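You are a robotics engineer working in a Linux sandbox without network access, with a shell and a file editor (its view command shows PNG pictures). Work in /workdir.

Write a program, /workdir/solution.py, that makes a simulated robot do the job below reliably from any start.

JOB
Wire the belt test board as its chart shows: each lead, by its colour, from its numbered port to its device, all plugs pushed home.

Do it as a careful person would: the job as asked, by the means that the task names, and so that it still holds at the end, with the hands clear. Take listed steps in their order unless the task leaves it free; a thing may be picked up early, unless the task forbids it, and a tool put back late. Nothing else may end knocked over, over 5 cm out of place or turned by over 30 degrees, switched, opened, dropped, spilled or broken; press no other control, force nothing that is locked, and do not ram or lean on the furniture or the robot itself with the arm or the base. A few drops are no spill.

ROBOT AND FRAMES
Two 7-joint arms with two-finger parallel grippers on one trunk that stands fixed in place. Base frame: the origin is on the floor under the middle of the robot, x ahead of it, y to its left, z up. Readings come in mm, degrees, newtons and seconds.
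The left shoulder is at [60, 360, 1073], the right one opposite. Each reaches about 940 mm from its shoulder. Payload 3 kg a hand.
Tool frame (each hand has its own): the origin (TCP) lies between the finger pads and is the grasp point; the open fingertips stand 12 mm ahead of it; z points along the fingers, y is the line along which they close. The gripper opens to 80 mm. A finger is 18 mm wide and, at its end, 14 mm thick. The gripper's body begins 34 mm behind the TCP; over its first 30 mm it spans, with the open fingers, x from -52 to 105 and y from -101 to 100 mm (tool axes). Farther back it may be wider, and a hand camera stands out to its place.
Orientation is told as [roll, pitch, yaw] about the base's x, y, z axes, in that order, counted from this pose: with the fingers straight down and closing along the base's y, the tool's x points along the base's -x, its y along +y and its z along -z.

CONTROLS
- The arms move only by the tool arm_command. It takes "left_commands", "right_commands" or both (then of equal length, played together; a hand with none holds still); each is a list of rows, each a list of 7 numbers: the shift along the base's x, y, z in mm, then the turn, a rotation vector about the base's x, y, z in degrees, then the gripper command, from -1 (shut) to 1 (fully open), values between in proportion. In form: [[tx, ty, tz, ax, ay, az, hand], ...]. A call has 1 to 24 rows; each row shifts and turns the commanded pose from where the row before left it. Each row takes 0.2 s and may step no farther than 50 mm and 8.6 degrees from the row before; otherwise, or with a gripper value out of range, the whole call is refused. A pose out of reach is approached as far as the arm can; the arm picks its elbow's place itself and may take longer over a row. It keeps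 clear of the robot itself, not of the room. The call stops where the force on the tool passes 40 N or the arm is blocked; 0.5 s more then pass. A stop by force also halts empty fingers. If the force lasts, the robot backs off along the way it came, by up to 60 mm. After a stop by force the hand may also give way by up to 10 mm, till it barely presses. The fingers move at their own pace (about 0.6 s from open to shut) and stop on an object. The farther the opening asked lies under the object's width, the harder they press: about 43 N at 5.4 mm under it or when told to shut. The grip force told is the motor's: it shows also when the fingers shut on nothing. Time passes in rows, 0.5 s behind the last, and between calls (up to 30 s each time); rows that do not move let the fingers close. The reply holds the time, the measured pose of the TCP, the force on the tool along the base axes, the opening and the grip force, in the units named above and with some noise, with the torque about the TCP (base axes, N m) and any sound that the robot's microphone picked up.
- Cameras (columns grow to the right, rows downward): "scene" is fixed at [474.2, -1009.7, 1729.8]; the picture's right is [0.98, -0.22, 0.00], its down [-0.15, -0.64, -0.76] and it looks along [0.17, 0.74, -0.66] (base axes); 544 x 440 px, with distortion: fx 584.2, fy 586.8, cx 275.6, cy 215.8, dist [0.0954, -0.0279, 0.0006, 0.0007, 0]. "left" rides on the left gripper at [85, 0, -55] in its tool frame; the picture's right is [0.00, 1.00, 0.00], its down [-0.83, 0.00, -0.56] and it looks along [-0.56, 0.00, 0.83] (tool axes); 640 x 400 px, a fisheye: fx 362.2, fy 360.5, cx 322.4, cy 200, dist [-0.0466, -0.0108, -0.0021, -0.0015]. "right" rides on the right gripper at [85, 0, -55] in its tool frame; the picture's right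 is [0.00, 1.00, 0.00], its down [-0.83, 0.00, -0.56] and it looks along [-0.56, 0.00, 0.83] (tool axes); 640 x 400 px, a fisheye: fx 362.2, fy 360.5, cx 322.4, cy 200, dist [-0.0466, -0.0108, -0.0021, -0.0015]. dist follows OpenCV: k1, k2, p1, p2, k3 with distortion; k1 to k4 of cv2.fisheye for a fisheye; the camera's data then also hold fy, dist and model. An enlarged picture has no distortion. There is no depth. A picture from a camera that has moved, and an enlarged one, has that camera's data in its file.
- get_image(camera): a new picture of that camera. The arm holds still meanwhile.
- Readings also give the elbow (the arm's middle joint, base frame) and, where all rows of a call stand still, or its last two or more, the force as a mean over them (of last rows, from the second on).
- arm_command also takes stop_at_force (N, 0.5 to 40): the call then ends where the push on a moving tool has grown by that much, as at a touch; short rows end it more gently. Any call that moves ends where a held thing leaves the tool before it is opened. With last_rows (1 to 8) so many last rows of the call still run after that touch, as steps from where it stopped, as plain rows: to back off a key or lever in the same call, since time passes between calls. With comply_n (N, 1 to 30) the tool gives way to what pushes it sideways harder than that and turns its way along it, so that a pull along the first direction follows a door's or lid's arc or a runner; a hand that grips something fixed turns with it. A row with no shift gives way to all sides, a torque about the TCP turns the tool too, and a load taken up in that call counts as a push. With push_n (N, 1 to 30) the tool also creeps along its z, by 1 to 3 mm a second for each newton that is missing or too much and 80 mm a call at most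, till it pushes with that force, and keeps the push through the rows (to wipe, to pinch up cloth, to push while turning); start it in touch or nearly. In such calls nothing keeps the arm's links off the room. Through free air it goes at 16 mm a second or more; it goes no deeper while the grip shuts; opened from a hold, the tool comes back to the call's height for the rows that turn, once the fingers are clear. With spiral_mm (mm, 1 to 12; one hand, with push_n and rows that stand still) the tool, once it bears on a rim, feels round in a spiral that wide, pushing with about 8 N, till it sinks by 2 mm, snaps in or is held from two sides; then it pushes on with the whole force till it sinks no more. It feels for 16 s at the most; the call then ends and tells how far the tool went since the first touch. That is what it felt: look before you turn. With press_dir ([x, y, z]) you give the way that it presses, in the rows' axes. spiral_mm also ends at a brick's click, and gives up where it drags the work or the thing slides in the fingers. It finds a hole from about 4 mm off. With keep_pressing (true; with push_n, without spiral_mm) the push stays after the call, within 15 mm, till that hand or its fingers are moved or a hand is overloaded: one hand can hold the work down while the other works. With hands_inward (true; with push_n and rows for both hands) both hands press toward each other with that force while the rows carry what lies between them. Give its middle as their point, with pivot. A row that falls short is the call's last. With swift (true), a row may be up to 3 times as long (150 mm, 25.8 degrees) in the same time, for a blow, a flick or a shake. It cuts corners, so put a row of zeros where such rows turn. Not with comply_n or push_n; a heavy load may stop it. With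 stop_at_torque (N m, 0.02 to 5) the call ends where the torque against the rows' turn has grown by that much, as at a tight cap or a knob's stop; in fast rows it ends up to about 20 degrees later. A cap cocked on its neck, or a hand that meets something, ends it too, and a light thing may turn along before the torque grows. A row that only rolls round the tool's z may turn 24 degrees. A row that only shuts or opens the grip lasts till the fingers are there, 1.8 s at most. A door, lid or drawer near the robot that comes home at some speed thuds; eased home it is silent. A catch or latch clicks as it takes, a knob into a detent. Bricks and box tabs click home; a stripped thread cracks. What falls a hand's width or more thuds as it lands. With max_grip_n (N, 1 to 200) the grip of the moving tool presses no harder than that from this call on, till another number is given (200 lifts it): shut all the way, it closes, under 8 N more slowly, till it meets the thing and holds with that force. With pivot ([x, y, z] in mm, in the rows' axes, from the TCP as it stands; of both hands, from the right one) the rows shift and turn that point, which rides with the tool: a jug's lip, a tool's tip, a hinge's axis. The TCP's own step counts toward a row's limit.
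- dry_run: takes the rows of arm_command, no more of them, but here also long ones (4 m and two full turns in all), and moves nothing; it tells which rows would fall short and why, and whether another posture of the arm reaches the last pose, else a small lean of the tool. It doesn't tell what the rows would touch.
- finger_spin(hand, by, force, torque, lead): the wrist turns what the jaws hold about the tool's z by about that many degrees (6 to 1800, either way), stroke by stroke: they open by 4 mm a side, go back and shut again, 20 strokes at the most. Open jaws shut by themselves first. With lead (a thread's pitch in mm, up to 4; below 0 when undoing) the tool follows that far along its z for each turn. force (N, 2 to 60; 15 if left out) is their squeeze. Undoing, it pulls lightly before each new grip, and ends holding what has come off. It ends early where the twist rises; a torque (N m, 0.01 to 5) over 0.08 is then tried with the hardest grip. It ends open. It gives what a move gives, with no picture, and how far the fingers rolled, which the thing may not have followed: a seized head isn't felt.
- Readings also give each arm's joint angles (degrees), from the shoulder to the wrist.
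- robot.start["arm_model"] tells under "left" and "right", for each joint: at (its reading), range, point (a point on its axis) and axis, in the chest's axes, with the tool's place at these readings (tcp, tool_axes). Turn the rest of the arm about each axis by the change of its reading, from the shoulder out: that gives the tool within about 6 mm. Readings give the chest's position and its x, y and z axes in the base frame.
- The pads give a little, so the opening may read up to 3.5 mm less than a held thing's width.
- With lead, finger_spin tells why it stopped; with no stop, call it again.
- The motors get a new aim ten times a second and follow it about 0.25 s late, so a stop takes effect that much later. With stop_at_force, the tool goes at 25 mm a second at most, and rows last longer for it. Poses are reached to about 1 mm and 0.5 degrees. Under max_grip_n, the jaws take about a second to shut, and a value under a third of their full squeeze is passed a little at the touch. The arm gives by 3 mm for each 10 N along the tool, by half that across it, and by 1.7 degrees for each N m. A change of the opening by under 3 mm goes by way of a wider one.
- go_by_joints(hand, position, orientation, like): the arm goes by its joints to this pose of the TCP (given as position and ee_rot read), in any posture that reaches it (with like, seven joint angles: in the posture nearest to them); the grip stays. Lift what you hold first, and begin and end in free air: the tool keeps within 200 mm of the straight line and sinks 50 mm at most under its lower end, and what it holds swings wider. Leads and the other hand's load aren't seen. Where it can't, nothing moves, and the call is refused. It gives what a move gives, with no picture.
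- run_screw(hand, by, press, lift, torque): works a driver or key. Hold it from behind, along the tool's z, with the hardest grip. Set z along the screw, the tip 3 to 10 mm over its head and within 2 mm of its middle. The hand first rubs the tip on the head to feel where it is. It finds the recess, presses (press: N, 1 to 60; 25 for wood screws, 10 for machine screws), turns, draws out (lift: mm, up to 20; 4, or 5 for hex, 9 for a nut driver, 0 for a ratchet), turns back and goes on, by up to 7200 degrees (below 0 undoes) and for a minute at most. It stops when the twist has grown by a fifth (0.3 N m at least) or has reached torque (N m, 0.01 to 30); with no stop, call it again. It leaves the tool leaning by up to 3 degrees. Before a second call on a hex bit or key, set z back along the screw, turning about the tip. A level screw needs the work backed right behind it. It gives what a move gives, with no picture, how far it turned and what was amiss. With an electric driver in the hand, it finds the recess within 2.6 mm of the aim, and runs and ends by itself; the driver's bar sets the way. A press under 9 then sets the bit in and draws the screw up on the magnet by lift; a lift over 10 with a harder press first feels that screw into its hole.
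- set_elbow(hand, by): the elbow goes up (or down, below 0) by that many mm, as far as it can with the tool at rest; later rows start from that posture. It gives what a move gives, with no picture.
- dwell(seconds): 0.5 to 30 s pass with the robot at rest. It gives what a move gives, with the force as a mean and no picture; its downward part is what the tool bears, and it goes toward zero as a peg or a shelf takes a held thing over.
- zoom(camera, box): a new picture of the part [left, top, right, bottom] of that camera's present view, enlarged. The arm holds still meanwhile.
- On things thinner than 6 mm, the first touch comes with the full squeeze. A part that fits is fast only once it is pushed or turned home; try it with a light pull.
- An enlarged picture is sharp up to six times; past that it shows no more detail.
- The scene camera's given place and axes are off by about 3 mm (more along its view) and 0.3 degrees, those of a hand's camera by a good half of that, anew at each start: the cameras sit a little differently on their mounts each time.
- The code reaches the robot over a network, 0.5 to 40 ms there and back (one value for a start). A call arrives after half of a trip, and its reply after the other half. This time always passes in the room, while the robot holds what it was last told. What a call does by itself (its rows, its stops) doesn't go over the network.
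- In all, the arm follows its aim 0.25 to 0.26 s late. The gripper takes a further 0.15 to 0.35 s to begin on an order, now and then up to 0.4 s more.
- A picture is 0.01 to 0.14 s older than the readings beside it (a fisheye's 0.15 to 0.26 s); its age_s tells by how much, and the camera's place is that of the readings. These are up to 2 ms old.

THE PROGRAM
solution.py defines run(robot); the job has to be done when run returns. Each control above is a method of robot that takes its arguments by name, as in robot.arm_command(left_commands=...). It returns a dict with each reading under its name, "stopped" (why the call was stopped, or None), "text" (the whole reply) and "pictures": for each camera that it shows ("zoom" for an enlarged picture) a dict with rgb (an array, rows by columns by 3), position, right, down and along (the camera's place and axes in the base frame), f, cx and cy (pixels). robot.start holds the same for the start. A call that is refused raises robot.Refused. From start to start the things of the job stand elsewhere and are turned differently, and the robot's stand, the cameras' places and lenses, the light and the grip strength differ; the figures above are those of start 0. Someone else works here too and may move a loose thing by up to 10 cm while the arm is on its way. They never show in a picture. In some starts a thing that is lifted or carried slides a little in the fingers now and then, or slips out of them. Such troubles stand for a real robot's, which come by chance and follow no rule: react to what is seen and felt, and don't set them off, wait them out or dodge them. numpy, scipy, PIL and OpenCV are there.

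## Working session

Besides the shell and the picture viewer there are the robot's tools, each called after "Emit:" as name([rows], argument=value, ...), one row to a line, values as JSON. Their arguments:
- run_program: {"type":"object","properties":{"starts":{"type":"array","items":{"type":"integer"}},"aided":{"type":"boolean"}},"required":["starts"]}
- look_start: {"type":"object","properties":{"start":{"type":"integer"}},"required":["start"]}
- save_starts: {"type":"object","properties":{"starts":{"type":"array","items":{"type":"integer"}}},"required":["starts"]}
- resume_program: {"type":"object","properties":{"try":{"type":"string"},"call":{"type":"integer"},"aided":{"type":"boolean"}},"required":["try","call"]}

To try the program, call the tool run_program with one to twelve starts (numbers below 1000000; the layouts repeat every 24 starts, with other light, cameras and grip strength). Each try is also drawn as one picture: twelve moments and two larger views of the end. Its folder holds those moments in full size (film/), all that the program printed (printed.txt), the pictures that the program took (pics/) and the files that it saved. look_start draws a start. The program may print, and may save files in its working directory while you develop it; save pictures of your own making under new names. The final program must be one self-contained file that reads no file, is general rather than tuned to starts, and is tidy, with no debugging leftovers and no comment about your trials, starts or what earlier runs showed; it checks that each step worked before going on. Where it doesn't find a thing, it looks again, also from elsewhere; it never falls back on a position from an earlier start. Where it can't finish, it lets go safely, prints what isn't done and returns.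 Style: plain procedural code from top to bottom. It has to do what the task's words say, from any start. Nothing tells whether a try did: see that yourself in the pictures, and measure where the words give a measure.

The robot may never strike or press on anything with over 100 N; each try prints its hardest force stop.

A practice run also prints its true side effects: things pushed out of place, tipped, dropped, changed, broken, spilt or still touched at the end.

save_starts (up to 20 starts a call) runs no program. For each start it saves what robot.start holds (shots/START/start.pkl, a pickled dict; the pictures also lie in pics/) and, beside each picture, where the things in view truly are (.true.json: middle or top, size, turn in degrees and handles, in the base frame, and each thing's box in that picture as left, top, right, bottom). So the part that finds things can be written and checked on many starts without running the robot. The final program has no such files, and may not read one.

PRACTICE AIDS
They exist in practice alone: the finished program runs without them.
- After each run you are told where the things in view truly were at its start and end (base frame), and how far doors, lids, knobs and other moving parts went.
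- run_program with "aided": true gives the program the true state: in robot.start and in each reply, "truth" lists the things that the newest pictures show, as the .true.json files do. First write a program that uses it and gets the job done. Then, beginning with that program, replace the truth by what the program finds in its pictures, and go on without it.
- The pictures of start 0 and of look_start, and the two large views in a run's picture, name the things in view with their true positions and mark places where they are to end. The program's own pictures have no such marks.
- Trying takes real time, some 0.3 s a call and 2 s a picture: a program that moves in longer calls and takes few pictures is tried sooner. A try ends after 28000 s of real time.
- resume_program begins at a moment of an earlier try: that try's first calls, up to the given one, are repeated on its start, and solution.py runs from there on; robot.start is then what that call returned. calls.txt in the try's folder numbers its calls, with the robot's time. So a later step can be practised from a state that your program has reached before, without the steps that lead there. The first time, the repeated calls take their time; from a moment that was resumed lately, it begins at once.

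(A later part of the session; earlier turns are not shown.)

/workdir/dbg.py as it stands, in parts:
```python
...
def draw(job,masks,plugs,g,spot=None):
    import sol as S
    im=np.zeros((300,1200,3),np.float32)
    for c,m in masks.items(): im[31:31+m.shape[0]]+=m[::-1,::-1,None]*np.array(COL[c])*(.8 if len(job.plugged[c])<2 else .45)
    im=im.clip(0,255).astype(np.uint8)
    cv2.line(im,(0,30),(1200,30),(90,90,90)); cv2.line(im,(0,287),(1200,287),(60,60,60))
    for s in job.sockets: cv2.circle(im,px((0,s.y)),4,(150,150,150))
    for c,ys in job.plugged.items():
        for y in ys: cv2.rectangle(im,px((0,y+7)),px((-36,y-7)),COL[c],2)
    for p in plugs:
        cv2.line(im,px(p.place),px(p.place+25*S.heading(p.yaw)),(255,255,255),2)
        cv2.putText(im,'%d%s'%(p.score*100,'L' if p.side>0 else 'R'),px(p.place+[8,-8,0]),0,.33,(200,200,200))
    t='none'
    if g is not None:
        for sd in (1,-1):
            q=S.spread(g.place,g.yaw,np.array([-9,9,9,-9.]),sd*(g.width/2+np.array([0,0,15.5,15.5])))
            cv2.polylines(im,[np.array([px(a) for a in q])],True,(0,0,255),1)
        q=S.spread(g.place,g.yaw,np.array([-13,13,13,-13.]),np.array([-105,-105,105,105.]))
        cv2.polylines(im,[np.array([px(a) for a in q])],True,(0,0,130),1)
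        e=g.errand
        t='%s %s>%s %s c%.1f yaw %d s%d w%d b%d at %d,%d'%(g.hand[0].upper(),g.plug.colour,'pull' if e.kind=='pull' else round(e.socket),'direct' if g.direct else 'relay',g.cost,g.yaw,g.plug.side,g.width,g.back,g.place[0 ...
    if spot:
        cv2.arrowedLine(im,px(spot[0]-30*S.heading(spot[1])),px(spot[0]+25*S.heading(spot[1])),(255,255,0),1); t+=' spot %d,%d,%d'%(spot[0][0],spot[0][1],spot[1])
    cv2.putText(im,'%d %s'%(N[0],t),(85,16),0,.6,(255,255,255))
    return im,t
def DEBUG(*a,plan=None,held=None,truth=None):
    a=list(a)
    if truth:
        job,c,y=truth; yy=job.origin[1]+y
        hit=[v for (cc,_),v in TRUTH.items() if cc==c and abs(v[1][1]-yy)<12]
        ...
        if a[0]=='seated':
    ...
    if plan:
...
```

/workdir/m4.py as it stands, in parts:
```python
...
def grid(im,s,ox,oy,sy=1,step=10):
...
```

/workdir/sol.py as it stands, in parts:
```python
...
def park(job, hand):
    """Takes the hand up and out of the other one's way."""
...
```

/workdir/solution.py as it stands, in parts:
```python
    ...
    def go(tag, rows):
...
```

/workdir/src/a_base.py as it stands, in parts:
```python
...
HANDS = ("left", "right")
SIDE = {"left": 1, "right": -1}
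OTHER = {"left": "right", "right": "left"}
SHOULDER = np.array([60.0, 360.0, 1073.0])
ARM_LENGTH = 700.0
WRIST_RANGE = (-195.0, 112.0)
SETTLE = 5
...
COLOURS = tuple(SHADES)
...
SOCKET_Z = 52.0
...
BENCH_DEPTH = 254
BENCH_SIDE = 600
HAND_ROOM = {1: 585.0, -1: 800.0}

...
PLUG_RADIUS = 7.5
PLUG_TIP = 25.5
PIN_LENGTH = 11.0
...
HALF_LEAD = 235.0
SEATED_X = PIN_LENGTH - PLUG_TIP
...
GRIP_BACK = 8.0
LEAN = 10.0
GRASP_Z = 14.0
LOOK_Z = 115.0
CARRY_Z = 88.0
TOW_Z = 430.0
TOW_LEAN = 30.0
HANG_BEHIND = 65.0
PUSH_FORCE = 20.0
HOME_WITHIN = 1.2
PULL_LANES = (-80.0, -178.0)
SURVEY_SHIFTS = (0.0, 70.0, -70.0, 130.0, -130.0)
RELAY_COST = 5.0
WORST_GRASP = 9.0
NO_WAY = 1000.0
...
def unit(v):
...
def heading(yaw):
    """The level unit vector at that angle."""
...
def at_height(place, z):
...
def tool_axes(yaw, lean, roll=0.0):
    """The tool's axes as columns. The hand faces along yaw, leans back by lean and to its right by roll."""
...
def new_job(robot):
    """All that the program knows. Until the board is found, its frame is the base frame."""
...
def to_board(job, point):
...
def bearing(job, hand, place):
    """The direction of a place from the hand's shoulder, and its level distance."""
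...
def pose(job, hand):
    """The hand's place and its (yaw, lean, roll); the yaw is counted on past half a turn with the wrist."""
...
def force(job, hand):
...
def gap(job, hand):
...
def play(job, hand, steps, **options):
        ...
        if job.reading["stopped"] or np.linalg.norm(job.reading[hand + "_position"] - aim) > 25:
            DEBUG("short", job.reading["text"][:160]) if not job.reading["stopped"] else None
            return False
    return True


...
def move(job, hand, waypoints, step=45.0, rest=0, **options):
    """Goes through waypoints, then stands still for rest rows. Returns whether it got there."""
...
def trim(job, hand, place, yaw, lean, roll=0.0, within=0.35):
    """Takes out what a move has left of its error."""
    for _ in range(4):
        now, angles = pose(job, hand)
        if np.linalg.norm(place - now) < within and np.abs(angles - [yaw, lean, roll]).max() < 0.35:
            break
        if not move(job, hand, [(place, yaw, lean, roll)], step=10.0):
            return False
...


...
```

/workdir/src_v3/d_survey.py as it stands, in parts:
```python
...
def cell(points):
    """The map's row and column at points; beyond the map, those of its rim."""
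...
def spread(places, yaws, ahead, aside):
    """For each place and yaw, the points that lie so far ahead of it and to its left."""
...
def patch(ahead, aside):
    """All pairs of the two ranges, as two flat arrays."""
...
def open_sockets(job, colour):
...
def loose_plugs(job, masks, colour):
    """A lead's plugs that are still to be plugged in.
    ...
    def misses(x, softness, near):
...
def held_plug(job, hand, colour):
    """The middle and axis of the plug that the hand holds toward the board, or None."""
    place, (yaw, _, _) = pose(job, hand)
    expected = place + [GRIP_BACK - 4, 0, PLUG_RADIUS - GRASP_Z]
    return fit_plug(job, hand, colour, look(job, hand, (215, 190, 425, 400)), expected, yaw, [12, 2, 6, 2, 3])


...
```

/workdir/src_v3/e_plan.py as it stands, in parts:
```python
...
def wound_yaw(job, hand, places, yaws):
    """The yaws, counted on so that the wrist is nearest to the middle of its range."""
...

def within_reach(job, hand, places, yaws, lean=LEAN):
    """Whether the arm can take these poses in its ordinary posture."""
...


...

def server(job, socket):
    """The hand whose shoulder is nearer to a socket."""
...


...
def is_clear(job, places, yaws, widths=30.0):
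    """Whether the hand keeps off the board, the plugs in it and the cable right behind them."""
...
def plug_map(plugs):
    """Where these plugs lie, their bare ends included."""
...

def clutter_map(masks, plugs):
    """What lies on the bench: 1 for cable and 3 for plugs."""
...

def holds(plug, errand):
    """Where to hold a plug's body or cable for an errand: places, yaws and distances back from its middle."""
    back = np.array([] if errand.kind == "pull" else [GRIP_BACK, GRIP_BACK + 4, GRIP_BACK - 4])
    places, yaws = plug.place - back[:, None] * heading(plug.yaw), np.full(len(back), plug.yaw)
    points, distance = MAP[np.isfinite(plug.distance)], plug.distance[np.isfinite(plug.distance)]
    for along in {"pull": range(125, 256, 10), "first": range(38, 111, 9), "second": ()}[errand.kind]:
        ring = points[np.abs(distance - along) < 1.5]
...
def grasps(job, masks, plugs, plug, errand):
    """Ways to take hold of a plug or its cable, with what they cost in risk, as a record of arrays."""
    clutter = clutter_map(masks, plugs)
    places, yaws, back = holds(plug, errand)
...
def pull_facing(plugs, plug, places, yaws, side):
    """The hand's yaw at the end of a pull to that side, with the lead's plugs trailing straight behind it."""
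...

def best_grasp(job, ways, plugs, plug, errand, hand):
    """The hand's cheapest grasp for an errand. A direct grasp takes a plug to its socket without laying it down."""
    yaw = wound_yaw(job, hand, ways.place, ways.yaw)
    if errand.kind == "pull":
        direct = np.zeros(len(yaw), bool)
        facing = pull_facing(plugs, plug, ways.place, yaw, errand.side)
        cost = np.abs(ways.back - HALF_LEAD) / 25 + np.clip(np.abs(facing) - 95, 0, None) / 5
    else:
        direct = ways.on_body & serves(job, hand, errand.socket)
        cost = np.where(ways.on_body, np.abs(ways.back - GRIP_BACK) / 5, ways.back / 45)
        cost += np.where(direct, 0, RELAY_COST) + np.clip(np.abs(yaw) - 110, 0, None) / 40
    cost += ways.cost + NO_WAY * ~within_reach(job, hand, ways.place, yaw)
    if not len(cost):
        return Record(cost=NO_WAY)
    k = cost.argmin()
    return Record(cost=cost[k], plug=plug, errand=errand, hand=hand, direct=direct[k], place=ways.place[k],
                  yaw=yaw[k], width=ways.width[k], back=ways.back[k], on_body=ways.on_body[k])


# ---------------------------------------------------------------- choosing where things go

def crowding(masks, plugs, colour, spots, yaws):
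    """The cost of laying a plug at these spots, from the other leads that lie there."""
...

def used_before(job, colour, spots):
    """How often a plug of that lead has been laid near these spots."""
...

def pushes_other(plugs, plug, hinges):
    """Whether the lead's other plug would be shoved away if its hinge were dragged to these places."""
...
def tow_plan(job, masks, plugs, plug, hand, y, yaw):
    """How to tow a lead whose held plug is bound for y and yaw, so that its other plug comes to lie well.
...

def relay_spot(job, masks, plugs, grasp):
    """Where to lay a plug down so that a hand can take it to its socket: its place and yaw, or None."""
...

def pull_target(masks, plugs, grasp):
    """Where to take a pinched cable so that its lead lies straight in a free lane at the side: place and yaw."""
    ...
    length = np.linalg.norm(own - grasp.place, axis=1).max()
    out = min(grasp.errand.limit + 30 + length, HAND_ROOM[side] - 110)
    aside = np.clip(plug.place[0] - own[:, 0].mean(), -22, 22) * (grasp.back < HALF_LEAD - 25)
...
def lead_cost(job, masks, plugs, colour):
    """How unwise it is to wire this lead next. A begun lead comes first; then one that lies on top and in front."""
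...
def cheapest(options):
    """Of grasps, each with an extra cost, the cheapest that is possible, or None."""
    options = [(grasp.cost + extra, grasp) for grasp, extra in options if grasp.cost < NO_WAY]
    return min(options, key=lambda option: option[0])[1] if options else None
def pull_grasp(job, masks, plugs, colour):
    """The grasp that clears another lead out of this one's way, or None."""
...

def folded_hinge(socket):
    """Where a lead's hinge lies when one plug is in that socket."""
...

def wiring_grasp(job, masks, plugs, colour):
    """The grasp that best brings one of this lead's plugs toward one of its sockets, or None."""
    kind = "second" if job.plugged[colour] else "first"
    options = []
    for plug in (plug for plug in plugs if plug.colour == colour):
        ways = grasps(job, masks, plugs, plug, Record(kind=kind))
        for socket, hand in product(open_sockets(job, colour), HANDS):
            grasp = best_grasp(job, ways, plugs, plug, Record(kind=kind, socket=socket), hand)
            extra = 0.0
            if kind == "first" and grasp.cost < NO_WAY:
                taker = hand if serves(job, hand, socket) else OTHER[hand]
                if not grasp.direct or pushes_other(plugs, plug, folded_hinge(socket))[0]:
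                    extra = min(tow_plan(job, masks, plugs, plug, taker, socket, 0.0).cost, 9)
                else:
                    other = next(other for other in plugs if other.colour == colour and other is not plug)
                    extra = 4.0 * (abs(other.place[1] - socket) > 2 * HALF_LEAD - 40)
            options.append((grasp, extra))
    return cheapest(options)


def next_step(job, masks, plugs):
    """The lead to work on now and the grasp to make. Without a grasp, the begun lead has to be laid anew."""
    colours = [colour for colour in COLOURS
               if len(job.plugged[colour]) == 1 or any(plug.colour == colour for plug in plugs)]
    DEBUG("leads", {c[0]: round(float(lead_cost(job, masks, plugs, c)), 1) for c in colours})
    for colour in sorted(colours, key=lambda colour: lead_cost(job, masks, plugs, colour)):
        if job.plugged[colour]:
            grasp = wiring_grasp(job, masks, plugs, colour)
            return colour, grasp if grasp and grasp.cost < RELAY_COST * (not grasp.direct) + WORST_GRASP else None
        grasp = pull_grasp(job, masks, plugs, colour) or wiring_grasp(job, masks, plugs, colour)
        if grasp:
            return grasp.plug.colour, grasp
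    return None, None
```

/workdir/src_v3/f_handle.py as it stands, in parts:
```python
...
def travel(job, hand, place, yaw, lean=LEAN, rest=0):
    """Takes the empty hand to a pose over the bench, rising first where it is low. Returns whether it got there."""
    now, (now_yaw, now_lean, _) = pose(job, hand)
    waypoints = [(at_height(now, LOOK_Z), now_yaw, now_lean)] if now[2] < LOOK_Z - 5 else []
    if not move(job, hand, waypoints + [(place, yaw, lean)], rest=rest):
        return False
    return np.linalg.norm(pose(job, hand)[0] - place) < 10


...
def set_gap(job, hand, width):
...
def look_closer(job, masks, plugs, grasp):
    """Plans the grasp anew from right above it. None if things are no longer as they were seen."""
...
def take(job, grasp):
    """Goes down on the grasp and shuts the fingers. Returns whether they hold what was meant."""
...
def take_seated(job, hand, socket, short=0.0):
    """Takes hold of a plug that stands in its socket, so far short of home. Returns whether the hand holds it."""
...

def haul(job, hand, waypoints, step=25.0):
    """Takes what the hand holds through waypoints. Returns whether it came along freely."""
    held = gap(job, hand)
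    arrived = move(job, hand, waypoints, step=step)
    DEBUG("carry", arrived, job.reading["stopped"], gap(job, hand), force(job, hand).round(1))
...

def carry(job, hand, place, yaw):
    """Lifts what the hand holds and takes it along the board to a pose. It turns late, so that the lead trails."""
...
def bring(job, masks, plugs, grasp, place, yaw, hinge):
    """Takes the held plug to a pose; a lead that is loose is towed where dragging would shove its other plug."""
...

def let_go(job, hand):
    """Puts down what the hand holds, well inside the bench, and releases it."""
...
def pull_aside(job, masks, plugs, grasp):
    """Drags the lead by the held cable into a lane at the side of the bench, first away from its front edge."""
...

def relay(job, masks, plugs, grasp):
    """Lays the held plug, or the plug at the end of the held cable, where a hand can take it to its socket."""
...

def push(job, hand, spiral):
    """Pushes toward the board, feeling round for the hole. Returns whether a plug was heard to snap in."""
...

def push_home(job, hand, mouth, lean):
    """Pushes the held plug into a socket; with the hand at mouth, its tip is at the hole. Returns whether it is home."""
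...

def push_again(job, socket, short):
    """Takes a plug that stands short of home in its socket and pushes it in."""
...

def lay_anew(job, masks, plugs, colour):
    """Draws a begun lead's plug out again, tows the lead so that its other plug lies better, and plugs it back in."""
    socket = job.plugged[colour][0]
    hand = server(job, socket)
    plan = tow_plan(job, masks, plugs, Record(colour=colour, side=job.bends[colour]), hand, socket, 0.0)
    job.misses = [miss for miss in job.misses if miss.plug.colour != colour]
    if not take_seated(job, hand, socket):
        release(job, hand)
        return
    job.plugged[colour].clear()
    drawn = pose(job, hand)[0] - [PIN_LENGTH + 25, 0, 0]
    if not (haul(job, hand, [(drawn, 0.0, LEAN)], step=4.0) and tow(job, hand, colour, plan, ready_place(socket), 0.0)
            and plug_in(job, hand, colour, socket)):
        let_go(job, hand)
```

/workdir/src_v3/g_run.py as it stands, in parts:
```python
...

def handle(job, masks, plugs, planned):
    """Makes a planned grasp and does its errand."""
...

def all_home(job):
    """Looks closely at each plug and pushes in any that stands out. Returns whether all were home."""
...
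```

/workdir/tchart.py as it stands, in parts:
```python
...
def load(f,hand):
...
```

View /workdir/v/a.png

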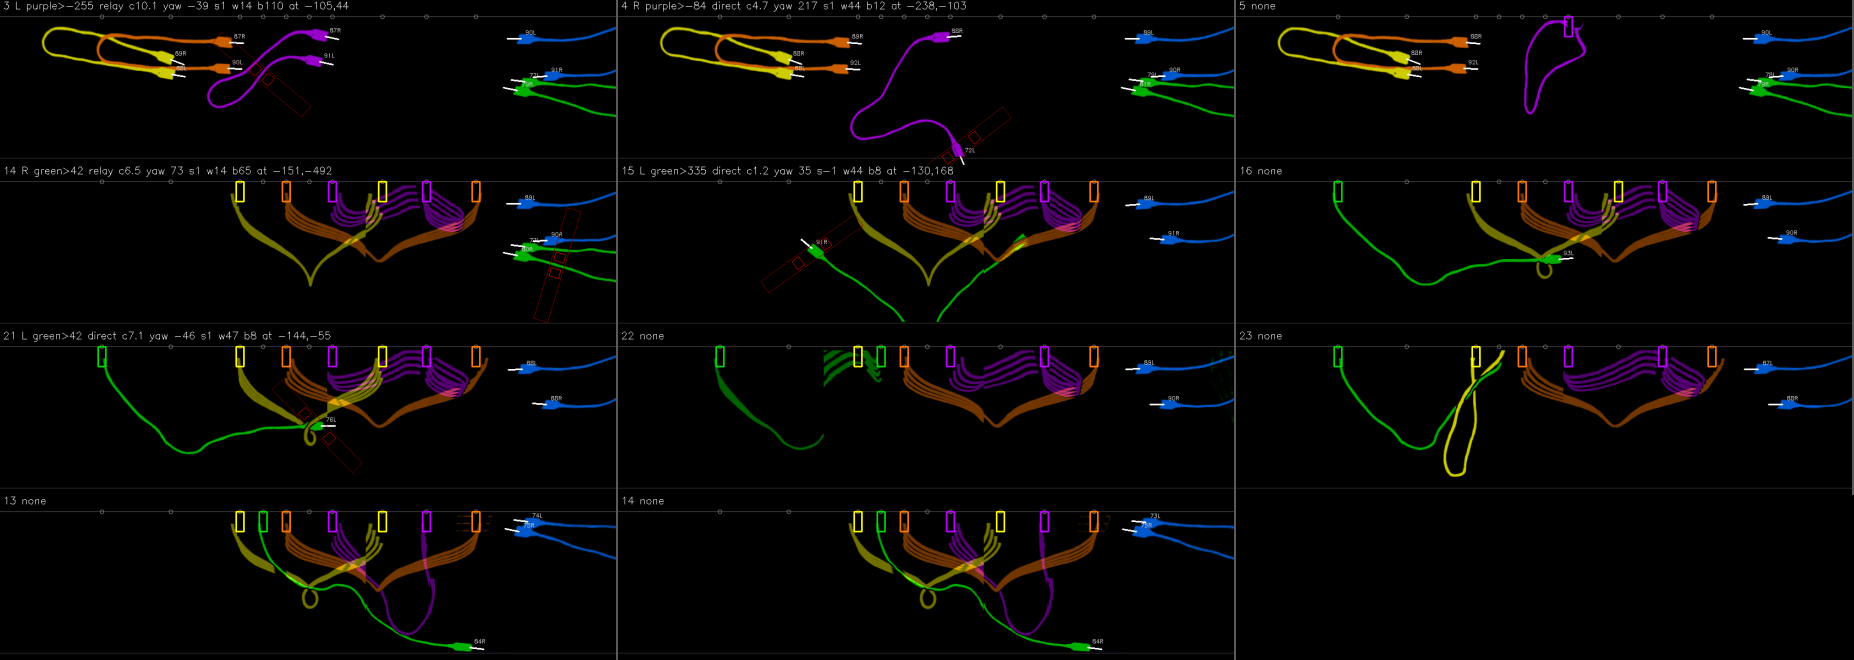

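```bash
cd /workdir; python3 - <<'E'
def sub(s,a,b,new):
    i=s.index(a); j=s.index(b,i) if b else len(s)
    return s[:i]+new+s[j:]
def rep(s,a,b):
    assert a in s,a
    return s.replace(a,b)
p='src/a_base.py'; s=open(p).read()
s=rep(s,'ARM_LENGTH = 700.0','ARM_LENGTH = 706.0')
s=rep(s,'HAND_ROOM = {1: 585.0, -1: 800.0}','HAND_ROOM = {1: 585.0, -1: 840.0}')
s=rep(s,'TOW_Z = 430.0\nTOW_LEAN = 30.0\nHANG_BEHIND = 65.0\n','TOW_X = -95.0\nTOW_Z = 495.0\nTOW_LEAN = 40.0\nREST_X = -155.0\n')
s=rep(s,'PULL_LANES = (-80.0, -178.0)','PULL_LANES = {-85.0: 100.0, -175.0: 30.0}')
s=rep(s,'''            DEBUG("short", job.reading["text"][:160]) if not job.reading["stopped"] else None
''','''            DEBUG("short", short=job.reading)
''')
open(p,'w').write(s)

p='src/e_plan.py'; s=open(p).read()
s=sub(s,'def within_reach','def server','''def within_reach(job, hand, places, yaws, lean=LEAN, roll=0.0):
    """Whether the arm can take these poses in its ordinary posture."""
    ahead, aside, up = tool_axes(0.0, lean, roll)[:, 2]
    fingers = ahead * heading(yaws) + aside * heading(yaws + 90) + [0, 0, up]
    out = places - to_board(job, SHOULDER * [1, SIDE[hand], 1])
    wrist = out - 207 * fingers - 88 * unit(out - fingers * (out * fingers).sum(-1, keepdims=True))
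    twist = SIDE[hand] * (wound_yaw(job, hand, places, yaws) - bearing(job, hand, places)[0])
    return (np.linalg.norm(wrist, axis=-1) < ARM_LENGTH) & (twist > WRIST_RANGE[0]) & (twist < WRIST_RANGE[1])


def socket_roll(job, hand, socket):
    """The roll toward its own shoulder that lets a hand reach a socket on the robot's other side."""
    across = -SIDE[hand] * (job.origin[1] + socket)
    return -SIDE[hand] * float(np.clip((across - 45) / 4.5, 0, 17))


def serves(job, hand, socket, lean=LEAN + 6):
    """Whether the hand can push a plug home in that socket."""
    place = np.array([SEATED_X - 4, socket, SOCKET_Z + 6])
    return within_reach(job, hand, place, 0.0, lean, socket_roll(job, hand, socket))


''')
s=sub(s,'def clutter_map','def holds','''def clutter_map(job, masks, plugs):
    """What lies on the bench: 1 for the cable of a loose lead, 3 for plugs and for finished leads."""
    cables = np.max([mask * (1 if open_sockets(job, colour) else 3) for colour, mask in masks.items()], 0)
    return np.where(plug_map(plugs), np.float32(3), cables)


''')
s=rep(s,'''    back = np.array([] if errand.kind == "pull" else [GRIP_BACK, GRIP_BACK + 4, GRIP_BACK - 4])
    places, yaws = plug.place - back[:, None] * heading(plug.yaw), np.full(len(back), plug.yaw)
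    points''','''    if errand.kind == "wire":
        back = GRIP_BACK + np.array([0.0, 4, -4])
        return plug.place - back[:, None] * heading(plug.yaw), np.full(len(back), plug.yaw), back
    places, yaws, back = np.zeros((0, 3)), np.zeros(0), np.zeros(0)
    points''')
s=rep(s,'''    for along in {"pull": range(125, 256, 10), "first": range(38, 111, 9), "second": ()}[errand.kind]:''','''    for along in range(125, 256, 10) if errand.kind == "pull" else range(38, 129, 9):''')
s=rep(s,'clutter = clutter_map(masks, plugs)','clutter = clutter_map(job, masks, plugs)')
s=sub(s,'def best_grasp','# ---------------------------------------------------------------- choosing where','''def best_grasp(job, ways, plugs, plug, errand, hand):
    """The hand's cheapest grasp for an errand. A direct grasp takes a plug to its socket without laying it down."""
    yaw = wound_yaw(job, hand, ways.place, ways.yaw)
    direct = errand.kind == "wire" and serves(job, hand, errand.socket)
    cost = ways.cost + NO_WAY * ~within_reach(job, hand, ways.place, yaw)
    if errand.kind == "pull":
        facing = pull_facing(plugs, plug, ways.place, yaw, errand.side)
        cost += np.abs(ways.back - HALF_LEAD) / 25 + np.clip(np.abs(facing) - 95, 0, None) / 5
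    elif errand.kind == "shift":
        cost += ways.back / 45
    else:
        cost += np.abs(ways.back - GRIP_BACK) / 5 + np.clip(np.abs(yaw) - 110, 0, None) / 40
    if not len(cost):
        return Record(cost=NO_WAY)
    k = cost.argmin()
    return Record(cost=cost[k], plug=plug, errand=errand, hand=hand, direct=direct, place=ways.place[k],
                  yaw=yaw[k], width=ways.width[k], back=ways.back[k], on_body=ways.on_body[k])


''')
s=sub(s,'def crowding','def used_before','''def crowding(job, masks, plugs, colour, spots, yaws, blur=10):
    """The cost of laying a plug at these spots, from the other leads that lie there."""
    clutter = clutter_map(job, {**masks, colour: 0 * masks[colour]}, [plug for plug in plugs if plug.colour != colour])
    around = spread(spots, yaws, *patch([-18.0, 4.0], [-16.0, 0, 16]))
    return 45 * cv2.GaussianBlur(clutter, (0, 0), blur)[cell(around)].mean(1)


''')
s=sub(s,'def pushes_other','def relay_spot','''def tow_plan(job, masks, plugs, colour, bend, hand, socket):
    """How to tow a lead to a socket so that its other plug comes to lie well: that plug's spot and the hand's top place.

    The lead folds most readily to the side to which it bends of itself."""
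    span, side = patch(np.arange(220.0, 411, 10), [1, -1])
    spot = np.stack([np.full_like(span, REST_X), socket + side * span, np.full_like(span, GRASP_Z)], -1)
    top = np.stack([np.full_like(span, TOW_X), socket + side * (1.17 * span), np.full_like(span, TOW_Z)], -1)
    cost = np.clip(330 - span, 0, None) / 25 + np.abs(span - 340) / 80 + 2.0 * (side != bend)
    cost += 0.6 * crowding(job, masks, plugs, colour, spot, 60.0 * side, 22) + 2.0 * used_before(job, colour, spot)
    cost += NO_WAY * ~(within_reach(job, hand, top, 0.0, TOW_LEAN) & (side * top[:, 1] < HAND_ROOM[1] - 110))
    k = cost.argmin()
    return Record(cost=cost[k], spot=spot[k], top=top[k])


def shift_target(job, masks, plugs, grasp):
    """Where to take a pinched cable so that its plug swings away from the lead's other half and lies free."""
    plug = grasp.plug
    turn = -plug.side * np.arange(12.0, 33, 4)
    spot = at_height(plug.place, GRASP_Z) + HALF_LEAD * (heading(plug.yaw + turn) - heading(plug.yaw))
    pivot = grasp.place - (HALF_LEAD - grasp.back) * heading(grasp.yaw)
    place = pivot + (HALF_LEAD - grasp.back) * heading(grasp.yaw + turn * (1 + grasp.back / 160))
    cost = np.abs(turn) / 16 + 0.5 * crowding(job, masks, plugs, plug.colour, spot, plug.yaw + turn)
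    cost += sum(2.0 * ~is_clear(job, spot, plug.yaw + turn + skew) for skew in (-30, 0, 30))
    cost += 2.0 * used_before(job, plug.colour, spot)
    inside = np.minimum(spot[:, 0], place[:, 0]) > 50 - BENCH_DEPTH
    cost += NO_WAY * ~(inside & is_clear(job, place, grasp.yaw + turn) & within_reach(job, grasp.hand, place, grasp.yaw + turn))
    k = cost.argmin()
    return Record(cost=cost[k], spot=spot[k], place=place[k], yaw=grasp.yaw + turn[k])


''')
s=sub(s,'def relay_spot','def pull_target','''def relay_spot(job, masks, plugs, grasp, anchor):
    """Where to lay a plug so that a hand can take it to its socket: its place and yaw, or None.

    anchor is the place by which the lead's other half stays."""
    colour, socket = grasp.plug.colour, grasp.errand.socket
    x, y, yaw = (grid.ravel() for grid in np.meshgrid(
        np.arange(-208.0, -111, 12), np.arange(-432.0, 433, 16), np.arange(-105.0, 106, 15)))
    spot = np.stack([x, y, np.full_like(x, GRASP_Z)], -1)
    inward = np.array([10.0, 0, 0])
    takers = [hand for hand in HANDS if serves(job, hand, socket) and abs(socket_roll(job, hand, socket)) < 8]
    good = within_reach(job, grasp.hand, spot, yaw)
    good &= np.any([within_reach(job, hand, spot + inward, yaw - 15) & within_reach(job, hand, spot + inward, yaw + 15)
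                    for hand in takers], 0)
    good[good] = is_clear(job, spot[good], yaw[good])
    if not good.any():
        return None
    spot, yaw = spot[good], yaw[good]
    cost = np.abs(spot[:, 0] + 165) / 40 + np.abs(spot[:, 1] - socket) / 300
    cost += sum(2.0 * ~is_clear(job, spot + inward, yaw + turn) for turn in (-20, 20))
    cost += crowding(job, masks, plugs, colour, spot, yaw) + 2.0 * used_before(job, colour, spot)
    hinge = spot - HALF_LEAD * heading(yaw)
    span = np.linalg.norm((hinge - anchor)[:, :2], axis=1)
    cost += np.clip(np.abs(hinge[:, 0] + 150) - 75, 0, None) / 15
    cost += np.clip(span - 190, 0, None) / 15 + np.clip(150 - span, 0, None) / 60
    cost += np.clip(1.5 - np.abs(spot[:, 1] - anchor[1]) / 50, 0, None)
    return spot[cost.argmin()], yaw[cost.argmin()]


''')
s=rep(s,'out = min(grasp.errand.limit + 30 + length, HAND_ROOM[side] - 110)','out = min(grasp.errand.limit + PULL_LANES[lane] + length, HAND_ROOM[side] - 110)')
s=sub(s,'def folded_hinge',None,'''def wiring_grasp(job, masks, plugs, colour):
    """The grasp that best brings one of this lead's plugs toward one of its sockets, or None.

    A lead that is loose at both ends might slide off the bench, so its first plug isn't laid down on the way."""
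    options = []
    for plug in (plug for plug in plugs if plug.colour == colour):
        ways = grasps(job, masks, plugs, plug, Record(kind="wire"))
        for socket, hand in product(open_sockets(job, colour), HANDS):
            grasp = best_grasp(job, ways, plugs, plug, Record(kind="wire", socket=socket), hand)
            extra = abs(socket_roll(job, hand, socket)) / 6 if grasp.direct else RELAY_COST
            if job.plugged[colour]:
                options.append((grasp, extra))
            elif grasp.direct and grasp.cost < NO_WAY:
                options.append((grasp, extra + tow_plan(job, masks, plugs, colour, plug.side, hand, socket).cost))
    return cheapest([(grasp, extra) for grasp, extra in options if grasp.cost < WORST_GRASP] or options)


def shift_grasp(job, masks, plugs, colour):
    """The pinch of this lead's cable that best frees one of its plugs, or None."""
    errand = Record(kind="shift")
    options = []
    for plug in (plug for plug in plugs if plug.colour == colour):
        ways = grasps(job, masks, plugs, plug, errand)
        for grasp in (best_grasp(job, ways, plugs, plug, errand, hand) for hand in HANDS):
            if grasp.cost < NO_WAY:
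                options.append((grasp, shift_target(job, masks, plugs, grasp).cost))
    return cheapest(options)


def next_step(job, masks, plugs):
    """The lead to work on now and the grasp to make. Without a grasp, the begun lead has to be laid anew."""
    colours = [colour for colour in COLOURS
               if len(job.plugged[colour]) == 1 or any(plug.colour == colour for plug in plugs)]
    DEBUG("leads", {c[0]: round(float(lead_cost(job, masks, plugs, c)), 1) for c in colours})
    for colour in sorted(colours, key=lambda colour: lead_cost(job, masks, plugs, colour)):
        grasp = wiring_grasp(job, masks, plugs, colour)
        good = grasp is not None and grasp.cost < WORST_GRASP
        if job.plugged[colour]:
            return colour, grasp if good else None
        if not good:
            grasp = cheapest([(grasp, 0) for grasp in (grasp, shift_grasp(job, masks, plugs, colour)) if grasp])
        grasp = pull_grasp(job, masks, plugs, colour) or grasp
        if grasp:
            return grasp.plug.colour, grasp
    return None, None


''')
s=rep(s,'''    options = [(grasp.cost + extra, grasp) for grasp, extra in options if grasp.cost < NO_WAY]''','''    options = [(grasp.cost + extra, grasp) for grasp, extra in options if grasp.cost + extra < NO_WAY]''')
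open(p,'w').write(s)

p='src/d_survey.py'; s=open(p).read()
s=rep(s,'''    place, (yaw, _, _) = pose(job, hand)
    expected = place + [GRIP_BACK - 4, 0, PLUG_RADIUS - GRASP_Z]
''','''    place, (yaw, _, roll) = pose(job, hand)
    expected = place + tool_axes(yaw, 0.0, roll) @ [4 - GRIP_BACK, 0, GRASP_Z - PLUG_RADIUS]
''')
open(p,'w').write(s)

p='src/f_handle.py'; s=open(p).read()
s=rep(s,'''    now, (now_yaw, now_lean, _) = pose(job, hand)
    waypoints = [(at_height(now, LOOK_Z), now_yaw, now_lean)] if now[2] < LOOK_Z - 5 else []
    if not move(job, hand, waypoints + [(place, yaw, lean)], rest=rest):
        return False
    return np.linalg.norm(pose(job, hand)[0] - place) < 10
''','''    now, angles = pose(job, hand)
    waypoints = [(at_height(now, LOOK_Z), *angles)] if now[2] < LOOK_Z - 5 else []
    return move(job, hand, waypoints + [(place, yaw, lean)], rest=rest)
''')
s=rep(s,'def haul(job, hand, waypoints, step=25.0):','def haul(job, hand, waypoints, step=25.0, rest=0):')
s=rep(s,'arrived = move(job, hand, waypoints, step=step)','arrived = move(job, hand, waypoints, step=step, rest=rest)')
s=sub(s,'def carry','def let_go','''def carry(job, hand, place, yaw, roll=0.0):
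    """Lifts the held plug and takes it along the board to a pose. It turns late, so that the lead trails."""
    now, (now_yaw, _, now_roll) = pose(job, hand)
    run = place[1] - now[1]
    late = yaw + np.sign(run) * np.clip(np.sign(run) * (now_yaw - yaw), 0, 70)
    first = np.array([np.clip(now[0], -180, -140), now[1] + np.clip(run / 3, -60, 60), place[2]])
    last = np.array([min(place[0], -110 - 2 * abs(roll)), place[1] - np.clip(run / 3, -50, 50), place[2]])
    return (haul(job, hand, [(at_height(now, max(now[2], 60)), now_yaw, LEAN, now_roll),
                             (first, (3 * now_yaw + late) / 4, LEAN)])
            and haul(job, hand, [(last, late, LEAN), (place, yaw, LEAN, roll)]))


def ready_pose(job, hand, socket):
    """Where and how the hand waits with a plug for that socket."""
    return np.array([-68.0, socket, CARRY_Z]), 0.0, LEAN, socket_roll(job, hand, socket)


def tow(job, hand, colour, plan, socket, overhanging=False):
    """Lifts a lead by the held plug till its far plug just touches the bench, and lays it down toward a socket.

    A lead that hangs over the bench's edge is lifted outside of it, so that its plug doesn't catch there."""
    now, (yaw, _, _) = pose(job, hand)
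    job.laid.append((colour, plan.spot))
    DEBUG("tow", plan.spot[1], round(plan.cost, 1), overhanging)
    if overhanging:
        rise = [(np.array([-BENCH_DEPTH, now[1], z]), 0.0, lean) for z, lean in ((150, LEAN), (TOW_Z + 45, TOW_LEAN))]
    else:
        ways = [at_height(now - back * heading(yaw), HALF_LEAD) for back in (90, 45, 0)]
        ways = [np.array([np.clip(way[0], -170, -110), *way[1:]]) for way in ways]
        way = next((way for way in ways if within_reach(job, hand, way, 0.6 * yaw, 2 * LEAN)), ways[-1])
        rise = [(at_height(now, max(now[2], 60)), yaw, LEAN), (way, 0.6 * yaw, 2 * LEAN)]
    run = plan.top[1] - socket
    fall = [(np.array([TOW_X + 15, socket + 0.89 * run, TOW_Z - 40]), 0.0, TOW_LEAN),
            (np.array([TOW_X + 15, socket + 0.23 * run, TOW_Z - 12 - 0.6 * abs(run)]), 0.0, (TOW_LEAN + LEAN) / 2),
            ready_pose(job, hand, socket)]
    return (haul(job, hand, rise, step=20.0) and haul(job, hand, [(plan.top, 0.0, TOW_LEAN)], step=16.0, rest=4)
            and haul(job, hand, fall, step=20.0))


def release(job, hand):
    """Opens the fingers and rises."""
    if job.grip[hand] < -0.95:
        set_gap(job, hand, max(gap(job, hand) + 12, 26))
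    place, angles = pose(job, hand)
    if place[2] < LOOK_Z:
        off = place + tool_axes(angles[0], 0.0, angles[2]) @ [0, 0, -15.0]
        back = np.array([-3.0 * abs(angles[2]), 0, 0])
        move(job, hand, [(off, *angles), (at_height(off, LOOK_Z), *angles), (at_height(off + back, LOOK_Z), *angles[:2])],
             step=25.0)


''')
s=sub(s,'def relay(','def push(','''def shift(job, masks, plugs, grasp):
    """Swings the half of a lead whose cable the hand holds aside, flat over the bench."""
    target = shift_target(job, masks, plugs, grasp)
    DEBUG("shift", target.spot.round(), target.place.round(), round(target.cost, 1))
    job.laid.append((grasp.plug.colour, target.spot))
    if target.cost < NO_WAY:
        lift = [0, 0, 16]
        haul(job, grasp.hand, [(grasp.place + lift, grasp.yaw, LEAN), (target.place + lift, target.yaw, LEAN)], step=10.0)
    else:
        job.misses.append(grasp)
    let_go(job, grasp.hand)


def relay(job, masks, plugs, grasp):
    """Lays the held plug where a hand can take it to its socket."""
    hand, colour = grasp.hand, grasp.plug.colour
    anchor = np.array([-50.0, job.plugged[colour][0], 0.0]) if job.plugged[colour] else job.laid[-1][1]
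    target = relay_spot(job, masks, plugs, grasp, anchor)
    DEBUG("spot", target and (target[0].round(), target[1]))
    if target:
        spot, yaw = target
        if carry(job, hand, at_height(spot, CARRY_Z), yaw):
            haul(job, hand, [(spot + [0, 0, 20], yaw, LEAN)], step=18.0)
        job.laid.append((colour, spot))
    else:
        job.misses.append(grasp)
    let_go(job, hand)


''')
s=sub(s,'def push_home','def push_again','''def push_home(job, hand, mouth, lean, roll):
    """Pushes the held plug into a socket; with the hand at mouth, its tip is at the hole. Returns whether it is home."""
    before = mouth - [5.0, 0, 0]
    way = [(place, 0.0, lean, roll) for place in (at_height(before - [4.0, 0, 0], CARRY_Z - 8), before)]
    if not (move(job, hand, way, step=12.0) and trim(job, hand, *way[-1])):
        return False
    snapped = push(job, hand, 4.0)
    DEBUG("push", (pose(job, hand)[0] - mouth).round(1), force(job, hand).round(1), job.reading["stopped"], snapped)
    return snapped and (pose(job, hand)[0] - mouth)[0] > PIN_LENGTH - 3


def plug_in(job, hand, colour, socket):
    """Pushes the plug that the hand holds before a socket home and lets go. Returns whether it is home."""
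    leans = np.array([lean for lean in LEAN + np.arange(-13.0, 15) if serves(job, hand, socket, lean)])
    ready = ready_pose(job, hand, socket)
    roll = ready[-1]
    for _ in range(3):
        held = move(job, hand, [ready], step=20.0, rest=SETTLE) and held_plug(job, hand, colour)
        if not held:
            break
        place, angles = pose(job, hand)
        middle, axis = held
        level = angles[1] + np.degrees(np.arcsin(axis @ tool_axes(0.0, 0.0, roll)[:, 2]))
        lean = leans[np.abs(leans - level).argmin()]
        reach = tool_axes(0.0, lean, roll) @ tool_axes(*angles).T @ (middle + PLUG_TIP * axis - place)
        if abs(lean - level) > 8 or reach[0] < PIN_LENGTH + 11:
            break
        if push_home(job, hand, np.array([0.0, socket, SOCKET_Z]) - reach, lean, roll):
            job.plugged[colour].append(socket)
            release(job, hand)
            return True
        place, angles = pose(job, hand)
        drawn = np.array([-reach[0] - 8, place[1], place[2]])
        move(job, hand, [(drawn, *angles), (at_height(drawn, CARRY_Z - 8), *angles)], step=5.0)
    return False


''')
s=sub(s,'def lay_anew',None,'''def lay_anew(job, masks, plugs, colour):
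    """Draws a begun lead's plug out again, tows the lead so that its other plug lies better, and plugs it back in."""
    socket = job.plugged[colour][0]
    hand = server(job, socket)
    plan = tow_plan(job, masks, plugs, colour, job.bends[colour], hand, socket)
    overhanging = masks[colour][:3].max() > 0.5 and not any(plug.colour == colour for plug in plugs)
    job.misses = [miss for miss in job.misses if miss.plug.colour != colour]
    if not take_seated(job, hand, socket):
        release(job, hand)
        return
    job.plugged[colour].clear()
    drawn = pose(job, hand)[0] - [PIN_LENGTH + 25, 0, 0]
    if not (haul(job, hand, [(drawn, 0.0, LEAN)], step=4.0) and tow(job, hand, colour, plan, socket, overhanging)
            and plug_in(job, hand, colour, socket)):
        let_go(job, hand)


''')
open(p,'w').write(s)

p='src/g_run.py'; s=open(p).read()
s=sub(s,'def handle','def all_home','''def bring(job, masks, plugs, grasp):
    """Takes the held plug before its socket. Returns whether it got there."""
    hand, plug, socket = grasp.hand, grasp.plug, grasp.errand.socket
    if job.plugged[plug.colour]:
        place, yaw, _, roll = ready_pose(job, hand, socket)
        return carry(job, hand, place, yaw, roll)
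    job.bends[plug.colour] = plug.side
    return tow(job, hand, plug.colour, tow_plan(job, masks, plugs, plug.colour, plug.side, hand, socket), socket)


def handle(job, masks, plugs, planned):
    """Makes a planned grasp and does its errand."""
    hand, errand = planned.hand, planned.errand
    park(job, OTHER[hand])
    grasp = look_closer(job, masks, plugs, planned)
    DEBUG("closer", plan=(job, masks, plugs, grasp))
    if grasp is None or not take(job, grasp):
        job.misses.append(grasp or planned)
        release(job, hand)
    elif errand.kind == "pull":
        pull_aside(job, masks, plugs, grasp)
    elif errand.kind == "shift":
        shift(job, masks, plugs, grasp)
    elif not (grasp.direct and bring(job, masks, plugs, grasp) and plug_in(job, hand, grasp.plug.colour, errand.socket)):
        if gap(job, hand) > 0.8:
            relay(job, masks, plugs, grasp)
        else:
            release(job, hand)


''')
open(p,'w').write(s)

p='dbg.py'; s=open(p).read()
s=rep(s,"'pull' if e.kind=='pull' else round(e.socket),'direct' if g.direct else 'relay'","e.kind if e.kind!='wire' else round(e.socket),'direct' if g.direct else 'relay' if e.kind=='wire' else '-'")
s=rep(s,"def DEBUG(*a,plan=None,held=None,truth=None):\n    a=list(a)\n","def DEBUG(*a,plan=None,held=None,truth=None,short=None):\n    a=list(a)\n    if short:\n        if short['stopped']: return\n        a+=[short['t'],short['left_position'],short['right_position']]+[l for l in short['text'].split('\\n') if not l.startswith(('left_','right_','chest','right joints','left joints','t:'))]\n")
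open(p,'w').write(s)
E
cat > t9.py <<'E'
import sys,pickle,numpy as np,cv2,time
sys.path.insert(0,'/workdir'); import sol as S, dbg
from types import SimpleNamespace as R
S.DEBUG=lambda *a,**k: None
ims=[]
for f in sys.argv[1:]:
    st,m=pickle.load(open('runs/'+f+'.pkl','rb')); job=S.new_job(R(start=None)); vars(job).update(st)
    masks={c:v.astype('f')/255 for c,v in m.items()}; t=time.time()
    plugs=[p for c in S.COLOURS for p in S.loose_plugs(job,masks,c)]
    c,g=S.next_step(job,masks,plugs); spot=None; x=''
    if g:
        if g.errand.kind=='pull': p,y=S.pull_target(masks,plugs,g); x=('pull',p.round(),round(y))
        elif g.errand.kind=='shift': t_=S.shift_target(job,masks,plugs,g); spot=(t_.spot,g.plug.yaw+t_.yaw-g.yaw); x=(t_.place.round(),round(t_.cost,1))
        elif not job.plugged[c]: tp=S.tow_plan(job,masks,plugs,c,g.plug.side,g.hand,g.errand.socket); spot=(tp.spot,60*np.sign(tp.spot[1]-g.errand.socket)); x=('tow',round(tp.cost,1))
        elif not g.direct: spot=S.relay_spot(job,masks,plugs,g,np.array([-50,job.plugged[c][0],0.]))
    im,tx=dbg.draw(job,masks,plugs,g,spot); print(f[4:],round(job.origin[1]),c[0] if c else c,tx,*x,'%.1fs'%(time.time()-t))
    ims.append(cv2.resize(im[:,80:],None,fx=.55,fy=.55,interpolation=cv2.INTER_AREA))
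while len(ims)%3: ims.append(ims[0]*0)
cv2.imwrite('v/a.png',np.vstack([np.hstack(ims[i:i+3]) for i in range(0,len(ims),3)]))
E
./build.sh; python3 t9.py 018_start{0,8,10,18}/plan03 018_start2/plan05 018_start5/plan0{5,6,8} 018_start7/plan0{5,8} 018_start3/plan{06,09,11,12,14} 018_start13/plan18 018_start8/plan{14,21}
```

```text
start0/plan03 1 p R purple>-255 direct c0.0 yaw -61 s1 w23 b8 at -182,-46 spot -155,84,60 tow 0.0 3.1s
start8/plan03 -1 p L purple>shift - c3.3 yaw -35 s1 w14 b128 at -120,55 spot -128,-46,-113 [-149.   28.   14.] 0.8 4.0s
start10/plan03 50 p L purple>-84 direct c0.0 yaw -101 s1 w23 b8 at -203,45 spot -155,326,60 tow 2.6 4.1s
start18/plan03 100 p L purple>-84 direct c0.4 yaw -110 s1 w28 b8 at -204,-40 spot -155,186,60 tow 3.7 2.1s
start2/plan05 -49 o L orange>0 direct c0.0 yaw -90 s1 w23 b8 at -174,209 spot -155,340,60 tow 0.0 1.5s
start5/plan05 50 y L yellow>84 direct c5.4 yaw -73 s1 w23 b8 at -111,214 spot -155,414,60 tow 0.1 3.0s
start5/plan06 50 y L yellow>-175 relay c3.3 yaw 42 s-1 w23 b8 at -89,277 spot -148,-176,-75 2.5s
start5/plan08 50 o L orange>0 direct c2.0 yaw -93 s1 w57 b8 at -117,146 spot -155,340,60 tow 0.0 2.1s
start7/plan05 -51 y L yellow>shift - c1.4 yaw -58 s1 w19 b47 at -102,242 spot -189,195,-101 [-199.  216.   14.] 1.8 3.4s
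start7/plan08 -51 o L orange>0 direct c1.9 yaw -90 s1 w57 b8 at -113,127 spot -155,340,60 tow 0.0 2.5s
start3/plan06 1 o L orange>-345 relay c0.0 yaw 84 s-1 w23 b8 at -167,362 spot -172,-224,-75 2.6s
start3/plan09 1 y L yellow>-175 relay c0.4 yaw 43 s-1 w28 b8 at -95,400 spot -160,176,90 1.9s
start3/plan11 1 g R green>42 direct c0.0 yaw 85 s-1 w23 b8 at -202,-437 spot -155,-318,-60 tow 0.6 1.6s
start3/plan12 1 b R blue>-42 direct c3.9 yaw 108 s1 w28 b12 at -25,-460 spot -155,-382,-60 tow 2.0 1.0s
start3/plan14 1 b R blue>210 relay c0.0 yaw -77 s1 w23 b8 at -167,-356 spot -160,208,75 0.6s
start13/plan18 0 b R blue>-42 direct c7.5 yaw 115 s1 w70 b12 at -35,-458 spot -155,-382,-60 tow 2.0 1.0s
start8/plan14 -1 g R green>shift - c1.6 yaw 73 s-1 w14 b74 at -151,-493 spot -182,-415,91 [-201. -487.   14.] 0.8 1.8s
start8/plan21 -1 g none 1.0s
```

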